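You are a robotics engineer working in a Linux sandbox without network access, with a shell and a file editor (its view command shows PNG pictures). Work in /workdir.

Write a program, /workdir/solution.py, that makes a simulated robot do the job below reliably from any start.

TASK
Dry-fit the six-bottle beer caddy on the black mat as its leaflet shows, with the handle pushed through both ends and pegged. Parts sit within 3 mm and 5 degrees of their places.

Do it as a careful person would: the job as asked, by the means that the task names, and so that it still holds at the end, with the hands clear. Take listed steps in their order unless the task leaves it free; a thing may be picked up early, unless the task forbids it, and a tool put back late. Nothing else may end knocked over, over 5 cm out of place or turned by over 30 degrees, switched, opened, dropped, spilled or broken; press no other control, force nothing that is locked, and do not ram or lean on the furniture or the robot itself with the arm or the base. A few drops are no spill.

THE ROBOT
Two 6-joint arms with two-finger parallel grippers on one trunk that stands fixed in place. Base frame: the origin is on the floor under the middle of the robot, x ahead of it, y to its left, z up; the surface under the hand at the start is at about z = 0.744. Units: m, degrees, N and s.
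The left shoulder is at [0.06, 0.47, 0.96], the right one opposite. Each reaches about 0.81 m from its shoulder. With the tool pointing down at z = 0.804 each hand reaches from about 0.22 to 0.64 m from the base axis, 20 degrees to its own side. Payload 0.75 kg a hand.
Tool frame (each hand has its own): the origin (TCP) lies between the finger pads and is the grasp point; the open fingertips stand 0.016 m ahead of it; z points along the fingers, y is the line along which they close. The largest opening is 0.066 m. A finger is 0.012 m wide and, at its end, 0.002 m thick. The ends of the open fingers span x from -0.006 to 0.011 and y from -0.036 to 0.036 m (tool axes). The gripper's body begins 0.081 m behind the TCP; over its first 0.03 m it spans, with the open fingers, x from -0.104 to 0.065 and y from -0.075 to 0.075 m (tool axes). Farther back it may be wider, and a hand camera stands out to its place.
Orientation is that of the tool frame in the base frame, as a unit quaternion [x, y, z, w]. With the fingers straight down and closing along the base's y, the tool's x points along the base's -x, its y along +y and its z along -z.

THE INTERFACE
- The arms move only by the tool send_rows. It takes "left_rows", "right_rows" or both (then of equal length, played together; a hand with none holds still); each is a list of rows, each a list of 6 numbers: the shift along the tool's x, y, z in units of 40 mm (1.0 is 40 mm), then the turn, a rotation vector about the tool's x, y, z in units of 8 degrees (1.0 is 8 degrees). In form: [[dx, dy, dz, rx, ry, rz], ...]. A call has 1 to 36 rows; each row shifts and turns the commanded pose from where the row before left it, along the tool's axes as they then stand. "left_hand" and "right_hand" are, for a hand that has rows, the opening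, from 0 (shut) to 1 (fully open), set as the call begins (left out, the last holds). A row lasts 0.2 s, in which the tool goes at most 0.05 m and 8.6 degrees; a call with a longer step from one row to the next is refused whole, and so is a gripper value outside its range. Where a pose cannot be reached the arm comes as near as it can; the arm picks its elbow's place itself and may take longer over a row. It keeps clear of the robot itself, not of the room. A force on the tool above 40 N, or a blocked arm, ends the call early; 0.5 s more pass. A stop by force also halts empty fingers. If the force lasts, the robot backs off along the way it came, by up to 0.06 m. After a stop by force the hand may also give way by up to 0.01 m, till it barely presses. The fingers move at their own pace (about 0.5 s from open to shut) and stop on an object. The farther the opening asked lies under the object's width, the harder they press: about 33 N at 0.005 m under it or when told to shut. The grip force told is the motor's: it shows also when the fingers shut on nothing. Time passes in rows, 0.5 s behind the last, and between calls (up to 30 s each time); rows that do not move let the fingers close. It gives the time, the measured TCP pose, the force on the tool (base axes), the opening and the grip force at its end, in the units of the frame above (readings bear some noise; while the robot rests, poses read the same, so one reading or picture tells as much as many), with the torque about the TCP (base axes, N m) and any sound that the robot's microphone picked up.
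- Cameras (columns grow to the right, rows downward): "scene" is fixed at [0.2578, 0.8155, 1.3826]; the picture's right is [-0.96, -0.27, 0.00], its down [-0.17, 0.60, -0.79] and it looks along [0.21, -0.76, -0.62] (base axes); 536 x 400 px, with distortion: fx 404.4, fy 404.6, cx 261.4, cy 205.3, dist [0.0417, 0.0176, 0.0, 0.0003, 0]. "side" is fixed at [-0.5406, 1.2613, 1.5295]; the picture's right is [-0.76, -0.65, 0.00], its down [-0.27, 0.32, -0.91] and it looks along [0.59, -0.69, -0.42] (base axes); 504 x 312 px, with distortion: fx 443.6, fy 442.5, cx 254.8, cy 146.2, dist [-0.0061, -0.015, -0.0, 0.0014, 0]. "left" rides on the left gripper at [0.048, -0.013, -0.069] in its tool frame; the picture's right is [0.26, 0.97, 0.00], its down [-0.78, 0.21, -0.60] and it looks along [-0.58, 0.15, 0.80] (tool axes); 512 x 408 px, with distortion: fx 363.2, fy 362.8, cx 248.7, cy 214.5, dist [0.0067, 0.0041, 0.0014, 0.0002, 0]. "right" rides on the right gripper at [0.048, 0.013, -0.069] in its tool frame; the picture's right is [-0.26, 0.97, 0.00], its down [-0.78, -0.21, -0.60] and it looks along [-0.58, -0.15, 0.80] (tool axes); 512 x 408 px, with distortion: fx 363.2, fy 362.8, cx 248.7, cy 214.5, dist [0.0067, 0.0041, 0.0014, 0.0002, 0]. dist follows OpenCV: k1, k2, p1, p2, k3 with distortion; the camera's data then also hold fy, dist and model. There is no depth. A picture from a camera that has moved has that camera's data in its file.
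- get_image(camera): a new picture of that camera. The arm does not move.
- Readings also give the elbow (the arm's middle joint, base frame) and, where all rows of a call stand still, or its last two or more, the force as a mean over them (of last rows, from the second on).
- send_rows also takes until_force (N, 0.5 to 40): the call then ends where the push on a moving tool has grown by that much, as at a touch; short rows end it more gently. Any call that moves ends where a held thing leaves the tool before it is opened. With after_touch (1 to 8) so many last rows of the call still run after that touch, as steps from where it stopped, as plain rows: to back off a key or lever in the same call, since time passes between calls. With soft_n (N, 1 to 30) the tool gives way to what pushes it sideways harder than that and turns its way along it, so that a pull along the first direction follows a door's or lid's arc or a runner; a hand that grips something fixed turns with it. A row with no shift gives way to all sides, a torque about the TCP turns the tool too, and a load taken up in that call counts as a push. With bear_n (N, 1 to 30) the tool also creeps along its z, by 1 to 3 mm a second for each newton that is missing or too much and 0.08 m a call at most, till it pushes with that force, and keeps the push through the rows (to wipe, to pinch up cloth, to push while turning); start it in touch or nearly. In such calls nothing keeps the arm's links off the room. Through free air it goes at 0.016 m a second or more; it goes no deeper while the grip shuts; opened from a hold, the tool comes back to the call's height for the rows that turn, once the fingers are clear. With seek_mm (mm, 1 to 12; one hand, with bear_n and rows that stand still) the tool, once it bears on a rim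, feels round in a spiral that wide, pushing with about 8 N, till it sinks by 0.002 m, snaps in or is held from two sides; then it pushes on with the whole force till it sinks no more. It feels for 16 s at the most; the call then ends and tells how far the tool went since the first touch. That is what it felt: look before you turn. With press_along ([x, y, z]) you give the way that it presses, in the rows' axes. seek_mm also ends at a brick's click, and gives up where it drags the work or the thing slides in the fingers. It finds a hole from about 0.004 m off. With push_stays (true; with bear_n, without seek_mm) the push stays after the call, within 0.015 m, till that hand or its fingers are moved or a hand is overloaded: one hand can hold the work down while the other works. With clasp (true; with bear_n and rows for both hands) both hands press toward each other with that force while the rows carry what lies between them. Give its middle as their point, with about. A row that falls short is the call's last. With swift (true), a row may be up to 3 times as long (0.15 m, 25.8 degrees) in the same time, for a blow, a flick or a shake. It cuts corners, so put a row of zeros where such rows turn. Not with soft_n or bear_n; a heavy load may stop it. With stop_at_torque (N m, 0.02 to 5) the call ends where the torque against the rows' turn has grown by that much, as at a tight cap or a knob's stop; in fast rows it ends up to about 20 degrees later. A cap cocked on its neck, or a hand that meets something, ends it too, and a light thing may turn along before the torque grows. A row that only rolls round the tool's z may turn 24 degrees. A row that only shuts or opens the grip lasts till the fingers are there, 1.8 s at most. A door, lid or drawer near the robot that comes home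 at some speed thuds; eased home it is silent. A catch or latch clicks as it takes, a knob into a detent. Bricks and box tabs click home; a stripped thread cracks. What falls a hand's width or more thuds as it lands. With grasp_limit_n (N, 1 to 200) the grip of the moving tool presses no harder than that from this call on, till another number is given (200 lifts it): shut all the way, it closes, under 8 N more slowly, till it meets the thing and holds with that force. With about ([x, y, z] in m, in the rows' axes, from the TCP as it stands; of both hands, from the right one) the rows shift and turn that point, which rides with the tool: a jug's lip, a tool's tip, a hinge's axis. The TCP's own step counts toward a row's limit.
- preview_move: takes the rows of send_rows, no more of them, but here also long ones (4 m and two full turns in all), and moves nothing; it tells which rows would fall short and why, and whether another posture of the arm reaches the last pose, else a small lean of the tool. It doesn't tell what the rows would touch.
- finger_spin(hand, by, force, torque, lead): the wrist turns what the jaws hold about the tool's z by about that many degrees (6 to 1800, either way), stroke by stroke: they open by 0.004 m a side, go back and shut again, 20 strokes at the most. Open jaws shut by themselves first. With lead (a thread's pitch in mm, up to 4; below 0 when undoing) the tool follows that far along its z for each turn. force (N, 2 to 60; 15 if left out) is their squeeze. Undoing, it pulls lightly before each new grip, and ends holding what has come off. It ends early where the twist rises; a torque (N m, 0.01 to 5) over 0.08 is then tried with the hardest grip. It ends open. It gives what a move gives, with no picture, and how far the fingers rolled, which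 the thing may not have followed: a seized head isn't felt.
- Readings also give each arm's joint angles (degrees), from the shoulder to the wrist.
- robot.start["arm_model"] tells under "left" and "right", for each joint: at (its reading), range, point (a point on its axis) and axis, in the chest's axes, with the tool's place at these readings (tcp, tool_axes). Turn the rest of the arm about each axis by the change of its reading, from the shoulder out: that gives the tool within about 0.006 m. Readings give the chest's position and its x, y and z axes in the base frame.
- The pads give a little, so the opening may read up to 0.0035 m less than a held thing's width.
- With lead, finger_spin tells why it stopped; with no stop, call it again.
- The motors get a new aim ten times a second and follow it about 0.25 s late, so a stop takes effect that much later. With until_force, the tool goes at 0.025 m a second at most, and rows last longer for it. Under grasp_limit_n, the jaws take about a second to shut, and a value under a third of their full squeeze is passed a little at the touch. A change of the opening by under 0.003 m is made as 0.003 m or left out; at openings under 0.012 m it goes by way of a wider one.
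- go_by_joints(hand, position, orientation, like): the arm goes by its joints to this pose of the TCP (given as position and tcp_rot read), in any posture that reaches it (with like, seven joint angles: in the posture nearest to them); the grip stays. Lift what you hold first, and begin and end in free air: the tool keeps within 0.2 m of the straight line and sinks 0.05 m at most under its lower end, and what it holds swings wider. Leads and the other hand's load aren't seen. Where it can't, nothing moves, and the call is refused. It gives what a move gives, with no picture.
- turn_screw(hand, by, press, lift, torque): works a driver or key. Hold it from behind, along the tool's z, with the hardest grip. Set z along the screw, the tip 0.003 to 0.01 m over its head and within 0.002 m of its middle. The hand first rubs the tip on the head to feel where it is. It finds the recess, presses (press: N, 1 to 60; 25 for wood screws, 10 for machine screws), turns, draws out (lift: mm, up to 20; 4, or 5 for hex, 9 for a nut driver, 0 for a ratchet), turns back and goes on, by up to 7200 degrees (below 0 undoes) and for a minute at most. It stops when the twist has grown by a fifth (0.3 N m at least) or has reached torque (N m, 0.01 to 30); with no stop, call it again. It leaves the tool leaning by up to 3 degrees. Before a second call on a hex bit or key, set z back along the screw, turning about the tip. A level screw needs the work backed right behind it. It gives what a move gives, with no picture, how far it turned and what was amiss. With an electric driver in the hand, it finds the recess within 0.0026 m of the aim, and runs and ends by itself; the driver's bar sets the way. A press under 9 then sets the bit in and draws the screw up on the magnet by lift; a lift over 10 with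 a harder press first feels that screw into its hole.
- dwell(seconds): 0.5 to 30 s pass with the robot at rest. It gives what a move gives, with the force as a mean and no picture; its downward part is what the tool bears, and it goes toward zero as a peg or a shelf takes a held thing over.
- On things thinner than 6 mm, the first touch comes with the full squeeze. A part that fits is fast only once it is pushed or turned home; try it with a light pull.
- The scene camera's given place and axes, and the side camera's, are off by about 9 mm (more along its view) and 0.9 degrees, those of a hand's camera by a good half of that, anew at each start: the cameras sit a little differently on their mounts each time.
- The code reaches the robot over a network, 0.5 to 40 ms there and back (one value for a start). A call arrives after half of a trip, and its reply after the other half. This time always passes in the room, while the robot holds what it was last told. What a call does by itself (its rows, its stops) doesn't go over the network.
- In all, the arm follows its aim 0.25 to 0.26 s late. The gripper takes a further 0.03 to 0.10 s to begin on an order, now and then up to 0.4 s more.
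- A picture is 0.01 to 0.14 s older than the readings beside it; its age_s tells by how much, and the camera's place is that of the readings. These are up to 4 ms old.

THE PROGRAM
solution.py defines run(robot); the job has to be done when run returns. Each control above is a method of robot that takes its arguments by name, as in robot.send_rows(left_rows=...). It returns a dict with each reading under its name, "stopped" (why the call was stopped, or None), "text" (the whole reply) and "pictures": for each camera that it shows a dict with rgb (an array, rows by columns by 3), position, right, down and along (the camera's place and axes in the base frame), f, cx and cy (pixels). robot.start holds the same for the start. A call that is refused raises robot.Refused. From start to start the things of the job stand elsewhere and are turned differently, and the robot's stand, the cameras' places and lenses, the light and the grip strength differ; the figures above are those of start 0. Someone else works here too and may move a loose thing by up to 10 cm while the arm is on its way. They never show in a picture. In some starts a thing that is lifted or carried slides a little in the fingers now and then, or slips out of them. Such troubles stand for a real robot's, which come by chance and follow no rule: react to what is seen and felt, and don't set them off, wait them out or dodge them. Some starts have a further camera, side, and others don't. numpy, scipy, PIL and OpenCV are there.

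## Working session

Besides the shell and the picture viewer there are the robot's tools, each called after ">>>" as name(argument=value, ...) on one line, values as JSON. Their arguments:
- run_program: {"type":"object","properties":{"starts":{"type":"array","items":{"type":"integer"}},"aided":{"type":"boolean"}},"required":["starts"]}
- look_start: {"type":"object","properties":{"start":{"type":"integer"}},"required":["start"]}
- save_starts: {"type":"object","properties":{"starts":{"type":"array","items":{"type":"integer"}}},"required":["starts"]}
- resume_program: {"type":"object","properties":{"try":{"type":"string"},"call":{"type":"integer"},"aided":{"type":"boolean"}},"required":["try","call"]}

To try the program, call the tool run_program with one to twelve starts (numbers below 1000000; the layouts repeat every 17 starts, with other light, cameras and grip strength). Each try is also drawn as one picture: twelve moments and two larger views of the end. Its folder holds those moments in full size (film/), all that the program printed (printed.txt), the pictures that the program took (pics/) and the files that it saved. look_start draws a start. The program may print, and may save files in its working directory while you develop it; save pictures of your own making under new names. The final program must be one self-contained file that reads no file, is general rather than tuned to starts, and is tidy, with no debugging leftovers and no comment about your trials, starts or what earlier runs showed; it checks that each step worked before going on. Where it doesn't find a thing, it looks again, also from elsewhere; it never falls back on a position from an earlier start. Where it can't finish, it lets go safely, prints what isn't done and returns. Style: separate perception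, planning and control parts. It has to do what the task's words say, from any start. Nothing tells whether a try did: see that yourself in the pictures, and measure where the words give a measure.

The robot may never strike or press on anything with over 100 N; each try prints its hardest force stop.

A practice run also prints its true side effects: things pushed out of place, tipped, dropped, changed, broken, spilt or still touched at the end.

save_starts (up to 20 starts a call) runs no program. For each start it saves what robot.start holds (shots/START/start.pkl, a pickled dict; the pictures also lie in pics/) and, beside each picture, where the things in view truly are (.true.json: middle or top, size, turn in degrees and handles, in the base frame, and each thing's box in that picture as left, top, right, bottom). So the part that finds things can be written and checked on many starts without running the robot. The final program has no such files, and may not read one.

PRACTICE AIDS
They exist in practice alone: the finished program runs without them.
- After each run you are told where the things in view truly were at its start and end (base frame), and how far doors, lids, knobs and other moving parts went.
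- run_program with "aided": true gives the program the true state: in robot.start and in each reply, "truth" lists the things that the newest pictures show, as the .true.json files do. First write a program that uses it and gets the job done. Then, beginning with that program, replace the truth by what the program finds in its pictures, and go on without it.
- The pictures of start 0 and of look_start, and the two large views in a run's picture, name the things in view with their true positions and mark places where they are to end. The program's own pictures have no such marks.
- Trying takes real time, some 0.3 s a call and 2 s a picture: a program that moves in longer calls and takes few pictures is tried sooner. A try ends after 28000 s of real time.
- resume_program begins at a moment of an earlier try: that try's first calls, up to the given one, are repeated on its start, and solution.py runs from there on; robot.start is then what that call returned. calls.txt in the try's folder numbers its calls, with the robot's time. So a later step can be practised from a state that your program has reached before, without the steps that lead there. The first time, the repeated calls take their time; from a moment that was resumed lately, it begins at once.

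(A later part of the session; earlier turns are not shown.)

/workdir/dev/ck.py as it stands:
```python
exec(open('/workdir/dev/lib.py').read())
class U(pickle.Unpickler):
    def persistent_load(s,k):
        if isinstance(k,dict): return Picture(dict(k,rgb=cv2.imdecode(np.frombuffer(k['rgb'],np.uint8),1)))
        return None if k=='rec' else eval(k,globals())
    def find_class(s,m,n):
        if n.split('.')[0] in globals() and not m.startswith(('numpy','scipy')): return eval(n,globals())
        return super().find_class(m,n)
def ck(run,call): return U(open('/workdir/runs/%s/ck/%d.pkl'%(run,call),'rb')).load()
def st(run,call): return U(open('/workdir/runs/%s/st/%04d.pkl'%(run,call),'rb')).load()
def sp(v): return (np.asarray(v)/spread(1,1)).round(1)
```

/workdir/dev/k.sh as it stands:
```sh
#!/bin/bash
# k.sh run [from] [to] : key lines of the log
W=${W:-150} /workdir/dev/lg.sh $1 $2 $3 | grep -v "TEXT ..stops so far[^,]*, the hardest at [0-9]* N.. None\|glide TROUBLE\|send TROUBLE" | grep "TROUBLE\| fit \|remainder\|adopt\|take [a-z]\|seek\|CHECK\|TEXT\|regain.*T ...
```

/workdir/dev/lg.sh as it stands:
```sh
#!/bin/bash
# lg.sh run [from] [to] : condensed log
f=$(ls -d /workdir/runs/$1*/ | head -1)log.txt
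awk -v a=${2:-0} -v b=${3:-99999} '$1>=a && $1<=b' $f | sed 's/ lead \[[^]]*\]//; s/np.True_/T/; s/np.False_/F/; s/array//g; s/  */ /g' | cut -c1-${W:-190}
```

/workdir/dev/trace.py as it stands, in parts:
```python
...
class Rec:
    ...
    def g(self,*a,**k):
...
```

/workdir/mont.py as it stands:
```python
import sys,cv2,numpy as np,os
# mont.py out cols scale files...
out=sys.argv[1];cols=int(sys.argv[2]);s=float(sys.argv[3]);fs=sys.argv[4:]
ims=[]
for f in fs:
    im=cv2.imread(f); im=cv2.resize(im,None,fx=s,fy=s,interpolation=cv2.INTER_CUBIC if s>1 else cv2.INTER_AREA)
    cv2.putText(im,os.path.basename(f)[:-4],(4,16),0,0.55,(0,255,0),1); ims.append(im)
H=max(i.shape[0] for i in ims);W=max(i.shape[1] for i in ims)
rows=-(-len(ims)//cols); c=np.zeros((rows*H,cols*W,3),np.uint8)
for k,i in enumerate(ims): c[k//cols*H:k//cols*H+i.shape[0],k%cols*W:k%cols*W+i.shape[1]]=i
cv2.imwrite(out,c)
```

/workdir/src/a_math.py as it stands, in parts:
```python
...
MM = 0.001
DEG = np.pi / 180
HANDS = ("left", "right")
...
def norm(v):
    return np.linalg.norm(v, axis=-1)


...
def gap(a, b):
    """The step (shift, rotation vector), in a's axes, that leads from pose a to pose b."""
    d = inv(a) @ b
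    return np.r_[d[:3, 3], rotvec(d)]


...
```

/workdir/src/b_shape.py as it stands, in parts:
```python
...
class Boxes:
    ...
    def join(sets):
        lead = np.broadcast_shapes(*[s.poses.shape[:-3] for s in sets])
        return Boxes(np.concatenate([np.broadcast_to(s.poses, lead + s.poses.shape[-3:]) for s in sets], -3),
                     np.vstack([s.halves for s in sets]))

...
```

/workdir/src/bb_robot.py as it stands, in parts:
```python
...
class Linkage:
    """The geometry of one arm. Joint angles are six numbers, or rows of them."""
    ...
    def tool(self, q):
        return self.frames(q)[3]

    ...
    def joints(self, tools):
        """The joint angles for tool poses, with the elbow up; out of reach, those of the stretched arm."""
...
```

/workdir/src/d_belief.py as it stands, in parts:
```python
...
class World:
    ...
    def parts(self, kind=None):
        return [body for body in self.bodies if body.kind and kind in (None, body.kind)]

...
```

>>> resume_program(try="022_start35", call=658)

```text
start 35: the program ran to its end; ended at 1924 s after 331 calls; force stops 1, the hardest at 40 N; side effects: none; picture: runs/023_start35/film.png
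truly, at the start (base frame, m): caddy floor middle [0.552, -0.002, 0.751], turned -90.0 degrees; end panel middle [0.505, -0.332, 0.874], turned 0.0 degrees; pale slat middle [0.419, 0.395, 0.763], turned 0.0 degrees; red slat middle [0.419, 0.226, 0.763], turned 0.0 degrees; pale slat middle [0.419, 0.311, 0.763], turned 0.0 degrees; top rail middle [0.354, -0.009, 0.757], turned -90.0 degrees; short divider middle [0.505, -0.207, 0.781], turned 0.0 degrees; handle peg middle [0.552, 0.271, 0.77], turned 124.0 degrees; end panel middle [0.505, -0.396, 0.874], turned 0.0 degrees; pale slat middle [0.419, 0.353, 0.763], turned 0.0 degrees; red slat middle [0.419, 0.185, 0.763], turned 0.0 degrees; pale slat middle [0.647, 0.291, 0.753], turned -90.0 degrees; top rail middle [0.412, -0.002, 0.757], turned -90.0 degrees; short divider middle [0.505, -0.267, 0.781], turned 0.0 degrees; handle peg middle [0.576, 0.362, 0.77], turned -61.0 degrees; long divider middle [0.335, -0.293, 0.786], turned -90.0 degrees
truly, at the end (base frame, m): caddy floor middle [0.544, -0.019, 0.751], turned -96.0 degrees; end panel middle [0.532, -0.13, 0.872], turned -6.0 degrees; pale slat middle [0.62, -0.028, 0.837], turned 84.0 degrees; red slat middle [0.469, -0.011, 0.811], turned 84.0 degrees; pale slat middle [0.62, -0.028, 0.785], turned -97.0 degrees; top rail middle [0.46, -0.01, 0.855], turned -96.0 degrees; short divider middle [0.541, -0.055, 0.795], turned -6.0 degrees; handle peg middle [0.559, 0.109, 0.984], turned 4.0 degrees; end panel middle [0.557, 0.092, 0.872], turned 174.0 degrees; pale slat middle [0.469, -0.01, 0.785], turned 83.0 degrees; red slat middle [0.62, -0.028, 0.811], turned 84.0 degrees; pale slat middle [0.469, -0.011, 0.837], turned -96.0 degrees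; top rail middle [0.628, -0.029, 0.855], turned -96.0 degrees; short divider middle [0.549, 0.017, 0.795], turned -6.0 degrees; handle peg middle [0.53, -0.144, 0.984], turned -163.0 degrees; long divider middle [0.545, -0.02, 0.792], turned 84.0 degrees
Trouble: the handle does not go in
Trouble: the handle does not go in
Not done: one short divider sits 6.7 mm and 2.9 degrees off; one peg sits 3.4 mm and 0.1 degrees off
calls 989 wait 397 total 1027
```

```bash
cd /workdir; dev/k.sh 023_start35 658 1000 | cut -c1-170 | head -130
```

```text
658 CHECKPOINT 15 handle 658
658 take handle0 left c[138. 0. 0.] tilt 37 head -86 q[ 42. 25. 132. 103. 26. -142.] cost 0.8
666 fit handle0 f0.0 left c[138. -0. -1.] tilt 37 head -96 q[ 24. 50. 33. 36. 85. -72.] cost 0.9
680 rem 1.5 a 8.8 off [-1.5 2.2 -1.7 -0. 0.7 0.6]
696 rem 5.1 a 7.3 off [-5.1 0.5 -1.5 0.3 0.9 0.2]
708 rem 7.4 a 6.2 off [-7.3 0. -2.5 0.2 0.5 0.3]
721 rem 1.0 a 4.3 off [-0.9 0.1 -3. 0. 0.2 0.2]
723 rem 0.5 a 7.1 off [-0.4 -0.9 0.3 0.1 -1. -0.2]
725 rem 6.4 a 1.2 off [-6.4 -0.1 -1.4 -0.4 -0.1 0.1]
727 rem -0.5 a 1.7 off [ 0.6 -0.7 -0.7 -0.5 -0.2 0.5]
729 rem -1.2 a 7.9 off [ 1.2 0.5 -3.7 0.2 1. 0.4]
731 rem 8.3 a 5.0 off [-8.3 0.8 -2.9 0.2 0.6 0.4]
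735 regain -> ('end_panel0', True)
742 rem 0.1 a 3.6 off [-0.1 1.2 -1.2 0.2 0.6 0.5]
744 rem 2.2 a 3.9 off [-2.2 1.5 -1.1 -0.1 0.6 0.6]
746 rem 7.6 a 3.6 off [-7.5 1.7 -1.1 -0.3 0.7 0.5]
748 rem 2.7 a 4.1 off [-2.6 1.9 -1.4 -0.3 0.7 0.5]
759 rem 7.1 a 4.4 off [-7.1 1. -2. 0.2 0.9 0.1]
763 regain -> ('end_panel0', True)
770 rem 8.7 a 9.8 off [-8.5 0.5 -4.5 0.7 2.1 -0.1]
775 regain -> ('end_panel0', True)
782 rem 8.6 a 7.5 off [-8.5 2.1 -3. 0.4 1.4 0.6]
785 fit TROUBLE the handle does not go in
786 fit handle0 f0.0 left c[-139. -0. -1.] tilt 49 head -97 q[ 21. 46. 45. 48. 79. -82.] cost 0.8
793 regain -> ('end_panel1', True)
793 regain -> ('handle0', True)
793 regain -> ('floor0', True)
793 regain -> ('handle0', True)
803 rem 3.2 a 8.7 off [-3.2 1.6 -2.2 0.2 0.8 0.5]
816 rem 2.7 a 9.8 off [-2.6 1.3 -1.2 0.2 1.1 0.6]
829 rem 3.5 a 10.7 off [-3.4 1.7 -1.9 0. 1.1 0.7]
846 rem 7.3 a 1.0 off [-7.3 0.7 0.2 -0.3 0.1 -0. ]
848 fit TROUBLE the handle does not go in
849 fit handle0 f0.0 left c[-140. -0. -1.] tilt 51 head -97 q[ 20. 47. 46. 51. 78. -84.] cost 0.8
861 rem 2.6 a 1.0 off [-2.6 -0.7 0. -0.6 -0.2 0.1]
863 rem 5.1 a 2.7 off [-5.1 -0.5 0.6 -0.2 -0.3 0.3]
865 rem 0.1 a 2.9 off [-0.1 -0.2 1.1 -0.4 -0.2 0.3]
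867 rem 1.1 a 3.3 off [-1.1 -0.9 -1.1 0.6 0.4 0. ]
869 rem -1.4 a 1.9 off [ 1.4 -0.9 -1.9 0.3 -0.2 0.1]
871 rem -0.5 a 7.1 off [ 0.6 -1. -2.3 -0.2 1.2 -0.1]
873 rem 2.2 a 5.6 off [-2.1 -0.9 -3. 0. 0.9 -0. ]
886 rem -1.3 a 1.1 off [ 1.3 1. 0.3 0.3 -0.1 -0.1]
888 rem -1.7 a 3.3 off [ 1.7 -0.6 1.5 0.5 -0.5 -0.6]
890 rem 12.5 a 1.5 off [-12.4 1.1 -0.6 0.6 0.3 -0.2]
892 rem 6.7 a 2.3 off [-6.7 1.3 -0.9 0.4 0.5 0.1]
894 rem 0.0 a 2.9 off [-0. 1.4 -1.1 -0.1 0.6 0.2]
897 fit -> (([ 1. , 0.5, 0.5, -0.1, -0.1, 0.3]), 'floor', ([16.2, -8.2, -0.3, 0.1, 0.1, -6.4]))
897 adopt -> ('handle0', T, ([ 1. , 0.5, 0.5, -0.1, -0.1, 0.3]))
897 CHECKPOINT 16 peg 897
897 take peg0 left c[ 0. 0. 19.] tilt 23 head 66 q[ 20. 46. 72. -26. 63. 99.] cost 0.0
900 regain -> ('peg0', True)
907 take peg0 right c[-0. 0. 7.] tilt 97 head 78 q[ 43. 23. 85. 124. 44. -53.] cost 11.6
917 take peg0 left c[ 0. 0. 19.] tilt 64 head -23 q[ 77. 21. 104. -85. 47. -108.] cost 4.3
927 fit peg0 f1.0 left c[ 0. 0. 18.] tilt 82 head -37 q[ 58. 57. 39. -84. 21. 87.] cost 4.0
935 regain -> ('end_panel0', True)
935 regain -> ('floor0', True)
943 rem 3.7 a 1.2 off [ 1.2 -0.2 3.7 -0.2 -0. 0.2]
945 rem -2.0 a 1.5 off [ 0.6 -0.8 -2. -1.2 0.6 -0.2]
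947 rem 0.3 a 0.9 off [ 1. -0.4 0.3 0.1 0.3 -0.2]
950 fit -> (([-3.2, 0.2, 0.9, 0.1, -0.1, 0. ]), 'floor', ([15.9, -8. , -0. , 0.1, 0. , -6.4]))
950 adopt -> ('peg0', T, ([-3.2, 0.2, 0.9, 0.1, -0.1, 0. ]))
950 CHECKPOINT 17 peg 950
950 take peg1 left c[ 0. 0. 19.] tilt 60 head 26 q[ 40. 45. 98. -88. 53. 135.] cost 0.0
958 fit peg1 f0.6 left c[ 0. 1. 19.] tilt 60 head -97 q[ 19. 45. 47. 60. 78. -85.] cost 0.7
965 regain -> ('peg1', True)
974 rem 3.3 a 0.6 off [-0.1 0.2 3.3 0.5 -0.1 0.2]
976 rem -1.8 a 1.3 off [-0.9 1.2 -1.8 -0.4 -0.1 0.2]
978 rem -0.3 a 2.4 off [-1.2 1.9 -0.3 0.4 -0.2 0.3]
981 fit -> (([-2.4, 1. , -0.6, -0.5, -0.2, -0. ]), 'floor', ([16.7, -8. , 0.1, 0.1, 0.1, -6.6]))
981 adopt -> ('peg1', T, ([-2.4, 1. , -0.6, -0.5, -0.2, -0. ]))
981 CHECKPOINT 18 inspect 981
989 END floor0 [16.7 -7.9 0.2 0.1 0. -6.5] trust [3. 3.]
989 END end_panel0 [-0.1 -0.6 0.7 -0. -0. 0. ] trust [3. 3.]
989 END end_panel1 [ 0.2 -0.1 0.3 -0.1 -0.2 0.3] trust [3. 3.]
989 END long_divider0 [ 1.8 -0.4 0.3 -0.5 -0.3 -0.2] trust [3. 2.04]
989 END short_divider0 [-0.2 8.4 -0.4 2.9 -0.6 -0. ] trust [2.86 2.71]
989 END short_divider1 [-0. 0.3 0.3 0.3 0.1 0.1] trust [3. 3.]
989 END red_slat0 [ 0.7 -0.1 1.1 0.4 -0.2 -0.3] trust [3. 3.]
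989 END red_slat1 [ 0.2 -0.1 1. 0.1 -0.1 -0. ] trust [3. 3.]
989 END pale_slat0 [ 0.5 -0. 1. -0.6 -0.2 0. ] trust [3. 3.]
989 END pale_slat1 [ 0.4 0.1 1. 0.3 -0.1 -0.3] trust [3. 3.]
989 END pale_slat2 [ 0.2 -0. 1.4 0.2 -0. -0.1] trust [3. 3.]
989 END pale_slat3 [ 0.1 -0.1 0.9 3.6 -0. 0.1] trust [3. 3.]
989 END top_rail0 [-0.1 -0.1 0.5 -0.1 -0. 0. ] trust [3. 3.]
989 END top_rail1 [ 0.6 -0.5 0.4 0.2 -0.1 0. ] trust [3. 3.]
989 END handle0 [-2.5 0.2 -0.1 0.5 -0.3 -0.5] trust [2.57 3. ]
989 END peg0 [-3.4 0.2 0.6 0. -0.1 0. ] trust [3. 1.51]
989 END peg1 [-2.2 0. -0.4 0.3 -0.2 -0. ] trust [3. 3.]
```

```bash
cd /workdir && W=230 dev/lg.sh 023_start35 748 783 | grep -v "stroke\|line_up $" | sed 's/look -> \([a-z]*\) .*\(handle0 [0-9./!-]*\).*| /look \1 \2 /' | cut -c1-150 | head -90;  ls runs/023_start35/ov | awk -F_ '$1>=748 && $1<=783' | tr '\n' ' '
```

```text
 748 654 look right handle0 394/1.13 inhand [ 2.5 -0.1 -0.5 0.2 -5.2 0.4]
 748 654 remainder -> 2.7 of 0.9 astray 4.1 off [-2.6 1.9 -1.4 -0.3 0.7 0.5]
 749 658 glide -> left err [-0.3 -2. -0.6] 0.3 F [ 25. -10. 1.] w 17.0
 749 659 best -> right promise 2.22
 750 661 look right handle0 420/1.02 inhand [ 2.1 -0.1 -0.2 -0. -5.2 0.4]
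 751 662 glide -> left err [ 0.4 -1.3 -1.8] 0.2 F [20. -6. -0.] w 17.0
 752 663 look right handle0 406/1.05 inhand [ 2.2 -0.2 -0.2 -0.2 -5.2 0.5]
 753 665 look left handle0 343/0.70 inhand [ 1.5 -0.1 0.1 0.2 -5.5 0.4]
 753 665 settle [-1.4 -0. 0.5 0.1 0.2 -0.1]
 757 669 settle -> [ 1. -2.7 1.1 -0.2 0.1 -0.8]
 757 669 line_up -> doubt 3.65
 758 675 glide -> left err [1.1 2.6 0.5] 0.3 F [-23. 8. -6.] w 17.0
 759 676 look right handle0 405/1.05 inhand [ 1.7 -0.1 -0.2 0.1 -6.3 0.4]
 759 676 remainder -> 7.1 of 4.0 astray 4.4 off [-7.1 1. -2. 0.2 0.9 0.1]
 760 678 glide -> left err [-0.3 0.5 -1. ] 0.3 F [28. -9. 0.] w 17.0
 760 679 best -> right promise 1.95
 761 681 look right handle0 405/1.07 inhand [ 1.7 -0.1 -0.1 -0.1 -6.2 0.4]
 762 683 glide -> left err [-0.8 1.1 -0.6] 0.5 F [12. -4. -5.] w 17.0
 763 684 regain -> ('end_panel0', True)
 763 684 look right handle0 390/1.03 inhand [ 1.6 -0.1 -0.1 -0.2 -6.2 0.4]
 764 686 look left handle0 346/0.76 inhand [ 1.1 -0. 0.6 0.1 -6.3 0.5]
 764 686 settle [-2.2 0.4 1.7 0.3 -0.3 0. ]
 768 691 settle -> [ 0.2 -1.3 0.6 -0.3 0.1 -0.5]
 768 691 line_up -> doubt 4.11
 769 697 glide -> left err [ 0.8 -0.1 1.3] 0.8 F [10. -2. 4.] w 17.0
 770 698 look right handle0 434/1.07 inhand [ 1.3 -0. 0.3 0.1 -8.5 0.6]
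 770 698 remainder -> 8.7 of 4.0 astray 9.8 off [-8.5 0.5 -4.5 0.7 2.1 -0.1]
 771 700 glide -> left err [-0.1 0.9 -1. ] 0.5 F [23. -7. -2.] w 17.0
 771 701 best -> right promise 1.95
 772 703 travel -> 2 corners q[ 55. 26. 85. -71. 52. -156.] right err [ 1.1 -0.7 -1.9] 0.1 F [ -8. -10. 1.] w 65.9
 773 704 look right handle0 463/1.06 inhand [ 1.2 -0. 0.4 0. -8.4 0.5]
 774 706 glide -> left err [-1.6 -0.6 0.9] 0.6 F [-22. 5. -6.] w 17.0
 775 707 regain -> ('end_panel0', True)
 775 707 look right handle0 466/0.90 inhand [ 1.2 -0. 0.3 0.1 -8.5 0.6]
 776 710 look left handle0 320/0.73 inhand [ 1.4 -0. 0.3 -0.3 -9.1 0.4]
 776 710 settle [-2.2 5.2 3.4 0. -0.8 1.1]
 780 714 settle -> [-1. 0.7 1.7 0.5 -0.2 0.2]
 780 714 line_up -> doubt 3.03
 781 720 glide -> left err [1.4 2.2 0.6] 0.4 F [-21. 7. -5.] w 17.0
 782 722 look right handle0 474/1.11 inhand [ 1.7 -0. -0. -0.2 -10.5 0.5]
 782 722 remainder -> 8.6 of 4.0 astray 7.5 off [-8.5 2.1 -3. 0.4 1.4 0.6]
 783 723 glide -> left err [-0.3 0.9 -2.7] 1.0 F [17. -4. 3.] w 17.0
 783 723 back_out 
0748_right.jpg 0750_right.jpg 0752_right.jpg 0753_left.jpg 0759_right.jpg 0761_right.jpg 0763_regain.jpg 0763_right.jpg 0764_left.jpg 0770_right.jpg 0773_right.jpg 0775_regain.jpg 0775_right.jpg 0776_left.jpg 0782_right.jpg 
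```

```bash
cd /workdir && cat > dev/t_settle.py <<'E'
exec(open('/workdir/dev/lib.py').read())
np.set_printoptions(precision=2,suppress=True,linewidth=200,floatmode='fixed',sign=' ')
def load(run):
    out=[]
    with open(f'/workdir/runs/{run}/joints.pkl','rb') as f:
        while True:
            try: out.append(pickle.load(f))
            except EOFError: return out
if __name__=='__main__':
    J=load(sys.argv[1]);a,b=int(sys.argv[2]),int(sys.argv[3]);last={}
    for n,name,aims,read,way,terms,clock,F,free in J:
        if a<=n<=b and name in last:
            c0,r0=last[name]
            print(n,name[0],len(aims),'dcmd',(aims[-1]-c0)/DEG,'dread',(read-r0)/DEG,'lead',(aims[-1]-read)/DEG,''.join('+' if w>0 else '-' for w in way))
        last[name]=(aims[-1],read)
E
python3 dev/t_settle.py 023_start35 749 782
```

```text
749 l 10 dcmd [-4.98 -6.01  9.46  1.62 -0.07 -6.94] dread [-4.30 -4.08  8.20  1.73 -0.30 -6.43] lead [-0.33 -2.05 -0.59  0.61  0.61 -0.37] --+++-
751 l 2 dcmd [-0.48 -0.74  1.37  0.41 -0.73 -0.97] dread [-0.64 -0.38  0.96  0.53 -0.01 -1.29] lead [-0.16 -2.40 -0.18  0.50 -0.11 -0.05] --++--
754 l 2 dcmd [ 0.01 -0.17  0.09 -0.56  0.03 -0.02] dread [-0.02 -0.21  0.22 -0.30 -0.05 -0.00] lead [-0.12 -2.37 -0.31  0.24 -0.02 -0.08] --+---
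755 l 2 dcmd [-0.00 -0.21  0.23  0.00 -0.11 -0.03] dread [-0.07 -0.38  0.69 -0.02 -0.34  0.01] lead [-0.05 -2.20 -0.77  0.27  0.21 -0.11] --+---
756 l 2 dcmd [-0.00 -0.21  0.51  0.52 -0.28 -0.24] dread [-0.02 -0.47  0.94  0.17 -0.68 -0.40] lead [-0.03 -1.94 -1.20  0.62  0.61  0.05] --++--
757 l 2 dcmd [ 0.16 -0.32  0.64  0.10 -0.39 -0.38] dread [-0.01 -0.21  0.38  0.03 -0.23 -0.00] lead [ 0.14 -2.05 -0.94  0.69  0.45 -0.33] +-++--
758 l 24 dcmd [ 1.39  3.74 -4.99 -0.78  1.04  2.70] dread [ 1.21  1.98 -4.08 -0.39  1.14  1.80] lead [ 0.33 -0.28 -1.85  0.30  0.35  0.58] ++---+
760 l 3 dcmd [-1.36 -2.41  2.57  1.36 -0.00 -1.99] dread [-0.89 -0.92  2.19  0.79 -0.40 -1.60] lead [-0.14 -1.78 -1.46  0.87  0.76  0.18] --++--
762 l 2 dcmd [-0.44 -0.46  0.84 -0.03  0.25 -0.57] dread [-0.53 -0.26  0.43  0.08  0.50 -0.08] lead [-0.05 -1.98 -1.05  0.76  0.51 -0.31] --+++-
765 l 2 dcmd [-0.25 -0.48  0.84  0.10 -0.51 -0.22] dread [-0.10 -0.34  0.66  0.03 -0.28 -0.30] lead [-0.20 -2.12 -0.86  0.83  0.28 -0.23] --++--
766 l 2 dcmd [-0.06 -0.31  0.65  0.09 -0.35 -0.32] dread [-0.08 -0.47  0.99  0.21 -0.59 -0.13] lead [-0.17 -1.96 -1.20  0.71  0.52 -0.42] --++--
767 l 2 dcmd [-0.01 -0.40  0.83  0.13 -0.46 -0.41] dread [-0.05 -0.21  0.44  0.09 -0.23 -0.22] lead [-0.13 -2.15 -0.81  0.75  0.29 -0.62] --++--
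768 l 2 dcmd [-0.02 -0.25  0.51  0.07 -0.28 -0.30] dread [-0.03 -0.39  0.78  0.09 -0.63 -0.66] lead [-0.12 -2.01 -1.08  0.73  0.64 -0.27] --++--
769 l 26 dcmd [ 1.57  3.54 -4.45 -0.69  0.67  2.42] dread [ 1.40  1.85 -3.80 -0.25  0.67  1.50] lead [ 0.05 -0.32 -1.73  0.30  0.63  0.65] ++---+
771 l 3 dcmd [-1.32 -2.11  2.67  2.87 -0.36 -2.62] dread [-1.11 -0.66  2.39  2.06 -0.49 -2.03] lead [-0.16 -1.78 -1.45  1.10  0.76  0.06] --++--
772 r 2 dcmd [-2.10  3.54 -4.23  4.21 -0.26 -3.33] dread [-1.96  2.06 -3.57  3.74 -0.04 -2.94] lead [ 0.04 -0.37 -0.81  0.05 -0.04 -0.39] -+-+--
774 l 2 dcmd [-0.53  1.38 -0.34  0.03  0.51 -0.40] dread [-0.42 -0.03 -0.20  0.19  0.92 -0.21] lead [-0.26 -0.36 -1.60  0.95  0.36 -0.13] -+-++-
777 l 2 dcmd [-0.15 -2.03  1.30  0.26 -0.52  0.60] dread [-0.20 -0.01  0.32  0.29 -0.20  0.34] lead [-0.22 -2.38 -0.62  0.91  0.04  0.14] --++-+
778 l 2 dcmd [-0.04 -0.14  0.61  0.24 -0.27  0.00] dread [-0.06 -0.13  0.35  0.24 -0.14  0.06] lead [-0.20 -2.39 -0.36  0.91 -0.10  0.07] --++-+
779 l 2 dcmd [-0.01 -0.31  0.41  0.06 -0.20 -0.41] dread [-0.00 -0.03  0.04 -0.01 -0.02 -0.01] lead [-0.21 -2.68  0.00  0.98 -0.28 -0.33] --++--
780 l 2 dcmd [ 0.00 -0.02  0.20 -0.00 -0.02 -0.01] dread [ 0.02 -0.31  0.66  0.12 -0.48 -0.35] lead [-0.22 -2.39 -0.46  0.86  0.18  0.00] --++--
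781 l 27 dcmd [ 1.55  1.67 -0.75 -0.29 -1.59  0.85] dread [ 1.09 -0.26  0.37  0.06 -1.81  0.36] lead [ 0.24 -0.46 -1.58  0.51  0.40  0.49] ++---+
```

```bash
cd /workdir && cat > dev/t_dead.py <<'E'
exec(open('/workdir/dev/t_settle.py').read().split("if __name__")[0])
L={n:Linkage(n) for n in HANDS};R=[]
for run in os.listdir('runs'):
    if not os.path.exists(f'runs/{run}/joints.pkl'): continue
    last={}
    for n,name,aims,read,way,terms,clock,F,free in load(run):
        if name in last and len(aims)==2 and n==last[name][2]+1:
            c0,r0,_,still=last[name];g=gap(L[name].tool(c0),L[name].tool(aims[-1]))
            moved_=np.abs(read-r0).max()/DEG
            if not still: R.append((norm(g[:3])/MM,norm(g[3:])/DEG,moved_,np.abs(aims[-1]-c0).max()/DEG))
            last[name]=(aims[-1],read,n,moved_<.05)
        else: last[name]=(aims[-1],read,n,False)
R=np.array(R);print(len(R))
for a,b in zip((0,.3,.5,.7,1,1.3,1.6,2,3),(.3,.5,.7,1,1.3,1.6,2,3,99)):
    print('%.1f'%a,' '.join('%3d/%-3d'%(np.sum(R[m,2]<.05),m.sum()) for c,d in zip((0,.1,.2,.3,.4,.5,.7),(.1,.2,.3,.4,.5,.7,9)) for m in [(R[:,0]>=a)&(R[:,0]<b)&(R[:,1]>=c)&(R[:,1]<d)]))
E
python3 dev/t_dead.py
```

```text
462
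0.0  15/34    2/15    1/5     0/0     0/2     0/0     0/1  
0.3   3/13    5/12    2/6     0/1     0/3     0/0     0/0  
0.5   2/11    3/9     1/8     0/4     1/1     0/3     0/0  
0.7   1/14    2/17    2/10    1/8     0/5     0/3     0/1  
1.0   1/3     0/9     0/7     2/8     0/6     0/6     0/1  
1.3   0/1     0/7     0/3     1/8     1/13    1/12    0/0  
1.6   0/0     0/1     0/5     0/6     0/10    0/9     0/5  
2.0   0/1     0/1     0/9     0/10    1/8     0/13    0/12 
3.0   0/0     0/3     0/2     1/10    0/6     0/14    1/62 
```

```bash
cd /workdir && cat > dev/t_drift.py <<'E'
exec(open('/workdir/dev/ck.py').read())
run,kind,k=sys.argv[1],eval(sys.argv[2]),int(sys.argv[3]);last=None
for f in sorted(glob.glob('runs/%s/st/*.pkl'%run)):
    W,name,pic,b=st(run,int(f[-8:-4]));p=W.parts(kind)[k]
    if p.place is None: continue
    g=sp(gap(p.place,p.value));sd=sp(np.sqrt(np.diag(W.belief.cov)[p.slot]))
    if last is None or np.abs(g-last).max()>1: print(f[-8:-4],name,g,sd,p.trust);last=g
E
python3 dev/t_drift.py 023_start35 SHORT 0
```

```text
0661 left [ 0.2  1.   0.1  0.5  0.1 -0.4] [0.2 0.2 0.2 0.5 0.1 0.1] [3. 3.]
0735 right [-0.6  4.3 -0.   0.9 -0.1  0.2] [0.3 0.3 0.4 0.2 0.2 0.2] [3. 3.]
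0748 right [-0.6  5.5  0.1  1.3 -0.1  0.4] [0.3 0.3 0.4 0.4 0.2 0.1] [3. 3.]
0763 right [-0.7  6.6  0.2  1.6 -0.1  0.5] [0.3 0.2 0.4 0.2 0.3 0.1] [3. 3.]
0880 left [-0.2  7.8  0.4  1.8 -0.3  0.2] [0.3 0.4 0.5 0.3 0.3 0.2] [3. 3.]
0964 right [ 0.   8.1  0.1  3.1 -0.7 -0.2] [0.2 0.2 0.3 0.3 0.2 0.1] [3. 3.]
```

```bash
cd /workdir && ls runs/023_start35/ov | awk -F_ '$1>=731 && $1<=742' | tr '\n' ' '; W=230 dev/lg.sh 023_start35 731 742 | grep look | cut -c1-200; python3 mont.py v/a.jpg 3 0.62 runs/023_start35/ov/{0733_right,0735_right,0742_right,0761_right,0763_right,0775_right}.jpg
```

```text
0731_right.jpg 0733_right.jpg 0735_regain.jpg 0735_right.jpg 0736_left.jpg 0742_right.jpg  731 620 look -> right floor0 90/0.27 end_panel1 705/0.57 long_divider0 212/0.73 handle0 367/1.02 | inhand [ 0.8 -0. 0.3 0.7 -4. -0.6]
 733 628 look -> right end_panel0 1138/0.53 long_divider0 198/0.62! short_divider0 309/0.50 red_slat0 411/0.69 pale_slat1 376/0.56 pale_slat3 232/0.65 top_rail0 644/0.59 handle0 345/0.78 | inhand [ 1.
 735 632 look -> right end_panel0 1006/0.55 long_divider0 232/0.78 short_divider0 309/0.42 red_slat0 423/0.71! pale_slat1 376/0.52 pale_slat3 423/0.67 top_rail0 633/0.62 handle0 391/1.02 | inhand [ 1.
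 736 634 look -> left end_panel0 88/0.76 end_panel1 694/0.48 top_rail0 387/0.55 top_rail1 212/0.72 handle0 360/0.75 | inhand [ 1.1 -0. 0.6 0.3 -3.6 -0.2]
 742 643 look -> right end_panel0 988/0.55 long_divider0 203/0.82 short_divider0 294/0.41 red_slat0 410/0.69 pale_slat1 370/0.53 pale_slat3 432/0.77 top_rail0 457/0.70 handle0 376/1.10 | inhand [ 1.5 
```

View /workdir/v/a.jpg

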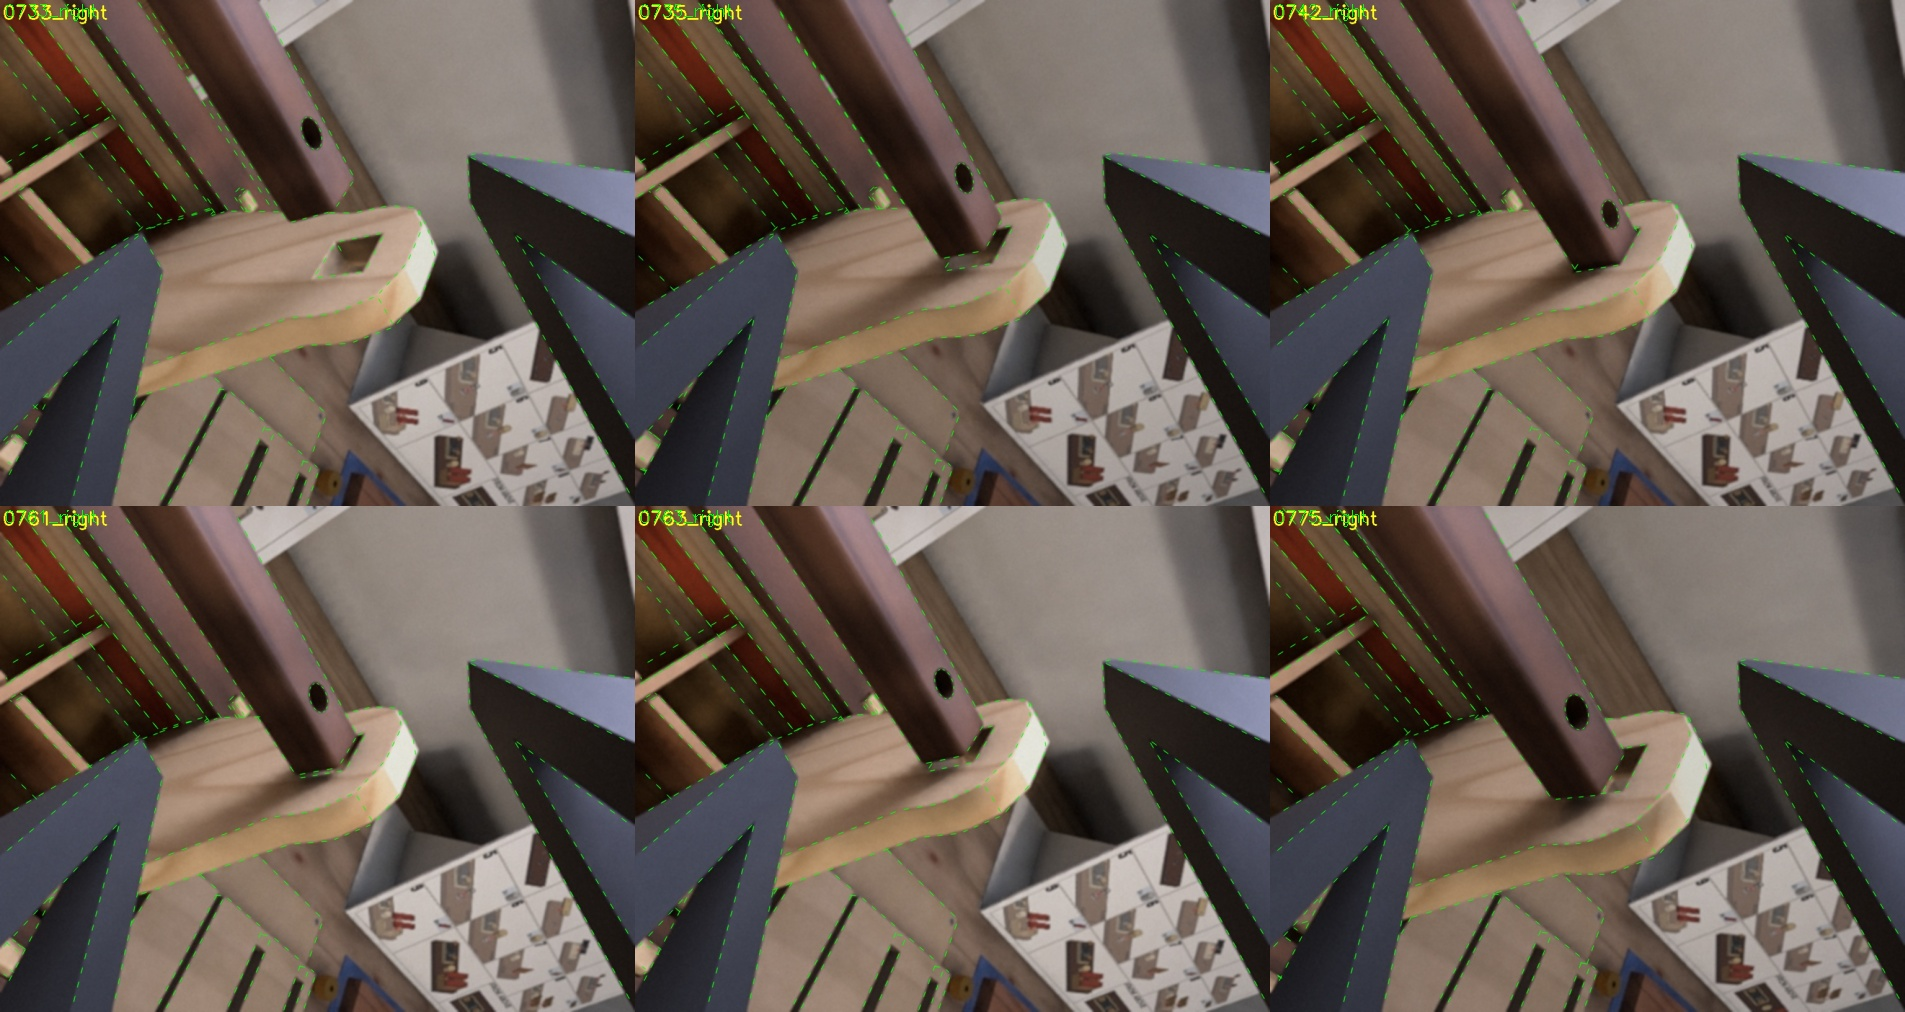

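```bash
cd /workdir && wc -l src/* && cat src/k_drive.py
```

```text
   123 src/a_math.py
   234 src/b_shape.py
   112 src/bb_robot.py
   130 src/bc_kit.py
   184 src/c_view.py
   320 src/d_belief.py
   290 src/e_track.py
   194 src/f_find.py
   142 src/g_space.py
   201 src/h_fit.py
   272 src/i_grip.py
   133 src/j_look.py
   153 src/k_drive.py
   143 src/l_crew.py
   286 src/m_work.py
   176 src/n_job.py
  3093 total


# ---------------------------------------------------------------- control: moving the soft arms

class Lead:
    """How far each joint's command has to run ahead of the joint, learnt as the arm moves.

    Its terms: friction against the joint's way, sag under the arm's weight and under the load, a bias, and a local rest."""

    LOCAL = np.array([0.05, 0.15, 0.15, 0.12, 0.12, 0.1]) * DEG

    def __init__(self, linkage):
        self.linkage = linkage
        self.value = np.array([[0.15, 0, 0, 0], [0.81, -0.1, -0.25, -0.27], [0.4, -0.05, -0.3, -0.09],
                               [0.13, -0.69, -1.5, 0], [0.12, -0.25, -1, -0.1], [0.1, 0, -1.5, 0]]) * DEG
        doubt = np.array([[0.07, 0, 0, 0.08], [0.2, 0.04, 0.15, 0.2], [0.15, 0.06, 0.2, 0.2],
                          [0.07, 0.3, 1, 0.15], [0.07, 0.25, 0.7, 0.15], [0.07, 0, 1, 0.15]]) * DEG
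        self.value = np.c_[self.value, np.zeros(6)]
        self.cov = np.array([np.diag(np.square(row)) for row in np.c_[doubt, self.LOCAL]])
        self.way, self.q = np.zeros(6), np.zeros(6)
        self.load = (0.0, np.zeros(3))  # its weight, and its centre in the tool's axes

    def kept(self, q):
        return np.exp(-norm(q - self.q) / 0.7)

    def terms(self, q, way):
        centre = apply(self.linkage.tool(q), self.load[1])
        load = -self.load[0] * np.r_[EZ, np.cross(centre, EZ)] @ self.linkage.screws(q)
        return np.c_[way, self.linkage.loads(q), load, np.ones(6), np.full(6, self.kept(q))]

    def at(self, q, way):
        return np.sum(self.terms(q, way) * self.value, 1)

    def learn(self, q, way, lead, joints):
        kept, self.q = self.kept(q), q
        self.value[:, -1] *= kept
        self.cov[:, -1] *= kept
        self.cov[:, :, -1] *= kept
        self.cov[:, -1, -1] += (1 - kept ** 2) * self.LOCAL ** 2
        for j, terms in zip(np.flatnonzero(joints), self.terms(q, way)[joints]):
            gain = self.cov[j] @ terms / (terms @ self.cov[j] @ terms + (0.06 * DEG) ** 2)
            self.value[j] += gain * np.clip(lead[j] - terms @ self.value[j], -0.7 * DEG, 0.7 * DEG)
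            self.cov[j] -= np.outer(gain, terms @ self.cov[j])


class Drive:
    """Moves one arm so that its tool truly gets to where it is sent."""

    def __init__(self, robot, world, hand):
        self.robot, self.world, self.hand, self.linkage = robot, world, hand, hand.linkage
        self.lead = Lead(hand.linkage)
        self.aim = self.linkage.tool(hand.parent.read)
        self.shut = False
        self.drift = np.inf  # how many calls ago the commanded pose was set outright

    def sync(self):
        """Sets the commanded pose outright, since rows only tell changes to it."""
        read = self.hand.parent.read
        if np.isinf(self.drift):
            self.lead.way = np.zeros(6)
            self.aim = self.linkage.tool(read + self.lead.at(read, self.lead.way))
        with suppress(self.robot.Refused):
            reply = self.robot.go_by_joints(hand=self.hand.name, position=self.aim[:3, 3].tolist(),
                                            orientation=Rotation.from_matrix(self.aim[:3, :3]).as_quat().tolist(),
                                            like=np.insert(read / DEG, 2, 0).tolist())
            self.world.follow(reply)
            self.drift = np.inf if reply["stopped"] else 0

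    def send(self, aims, opening=None, **options):
        """Plays rows through commanded poses."""
        rows = []
        for aim in aims:
            step = gap(self.aim, aim)
            count = int(max(norm(step[:3]) / 0.049, norm(step[3:]) / (8.5 * DEG))) + 1
            for k in range(count):
                pose = blend(self.aim, aim, 1 / (count - k))
                rows.append((gap(self.aim, pose) / spread(40, 8)).tolist())
                self.aim = pose
        if opening is not None:
            self.shut = opening == 0
            options[self.hand.name + "_hand"] = float(np.clip(opening / FULL_OPEN, 0, 1))
        for first in range(0, len(rows), 36):
            reply = self.robot.send_rows(**{self.hand.name + "_rows": rows[first:first + 36]}, **options)
            self.world.follow(reply)
            self.drift += 1
            if reply["stopped"]:
                self.drift = np.inf
                self.sync()
            for hand in self.world.hands.values():
                part = self.world.held(hand)
                if part and hand.opening < EMPTY:
                    self.world.lose(part)
                    raise Trouble(f"the {part.kind.name} slipped out of the {hand.name} hand")
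            if reply["stopped"]:
                raise Trouble(f"the {self.hand.name} arm was stopped: {reply['stopped']}")

    def play(self, path, opening=None, free=True):
        """Leads the joints through true angles, one set for each row."""
        part = self.world.held(self.hand)
        self.lead.load = (part.kind.weight, apply(part.value, part.kind.centre)) if part and part.kind is not FLOOR else (0.0, np.zeros(3))
        begin = last = self.hand.parent.read
        command, way, aims = self.linkage.joints(self.aim), self.lead.way, []
        travelled = np.zeros(6)
        for q in path:
            read = self.hand.reading_for(q)
            moving = np.abs(read - last) > np.where(np.sign(read - last) == way, 0.02, 0.06) * DEG
            turned = moving & (np.sign(read - last) != way)
            travelled = np.where(turned, 0, travelled) + np.abs(read - last) * moving
            way, last = np.where(moving, np.sign(read - last), way), np.where(moving, read, last)
            command = np.where(moving, read + self.lead.at(read, way), command)
            aims.append(self.linkage.tool(command))
        self.lead.way = way
        self.send(aims, opening)
        read = self.hand.parent.read
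        if free and np.isfinite(self.drift):
            self.lead.learn(read, way, command - read, (travelled > 0.04 * DEG) & (np.abs(read - begin) > 0.04 * DEG))

    def travel(self, space, corners, opening=None):
        """Goes through free air along a route."""
        if np.isinf(self.drift) or (self.drift > (30 if space.load else 5) and space.clearance(self.hand.q) >= 0.6 * space.SAFE):
            self.sync()
        self.play(space.paced(corners), opening)

    def glide(self, poses, pace=8 * MM, opening=None, free=True):
        """Goes in straight lines through tool poses, by so much in each row."""
        line, last = [], self.hand.pose
        for pose in poses:
            step = gap(last, pose)
            count = int(max(norm(step[:3]), norm(step[3:]) * 0.2) / pace) + 1
            line += [blend(last, pose, (k + 1) / count) for k in range(count)]
            last = pose
        self.play(self.linkage.joints(np.array(line + line[-1:])), opening, free)

    def settle(self, pose, at, tolerance, tries=4):
        """Trims the tool to a pose, within a tolerance at the pose 'at'. Shoulder and elbow turn back only if they must."""
        for left in range(tries, -1, -1):
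            miss = gap(np.eye(4), inv(at) @ pose @ inv(self.hand.pose) @ at) / tolerance
            if np.abs(miss).max() < 1 or not left:
                break
            rows = adjoint(inv(at)) @ self.linkage.screws(self.hand.q) / tolerance[:, None]
            choices = []
            for stiff in ((), (1,), (2,), (1, 2)):
                ease = np.where(np.isin(np.arange(6), stiff), 1e-4, 0.7) * DEG
                step = np.linalg.solve(rows.T @ rows + np.diag(ease ** -2), rows.T @ miss)
                back = (step * self.lead.way < -0.01 * DEG)[1:3]
                choices.append((np.abs(rows @ step - miss).max() + 0.6 * back.sum(), step))
            self.play([self.hand.q + min(choices, key=lambda choice: choice[0])[1]] * 2)
        if norm((miss * tolerance)[:3]) > 5 * MM:
            self.drift = np.inf
            raise Trouble(f"the {self.hand.name} hand does not get to where it is sent")

    def grip(self, opening, **options):
        self.send([self.aim], opening, **options)
```

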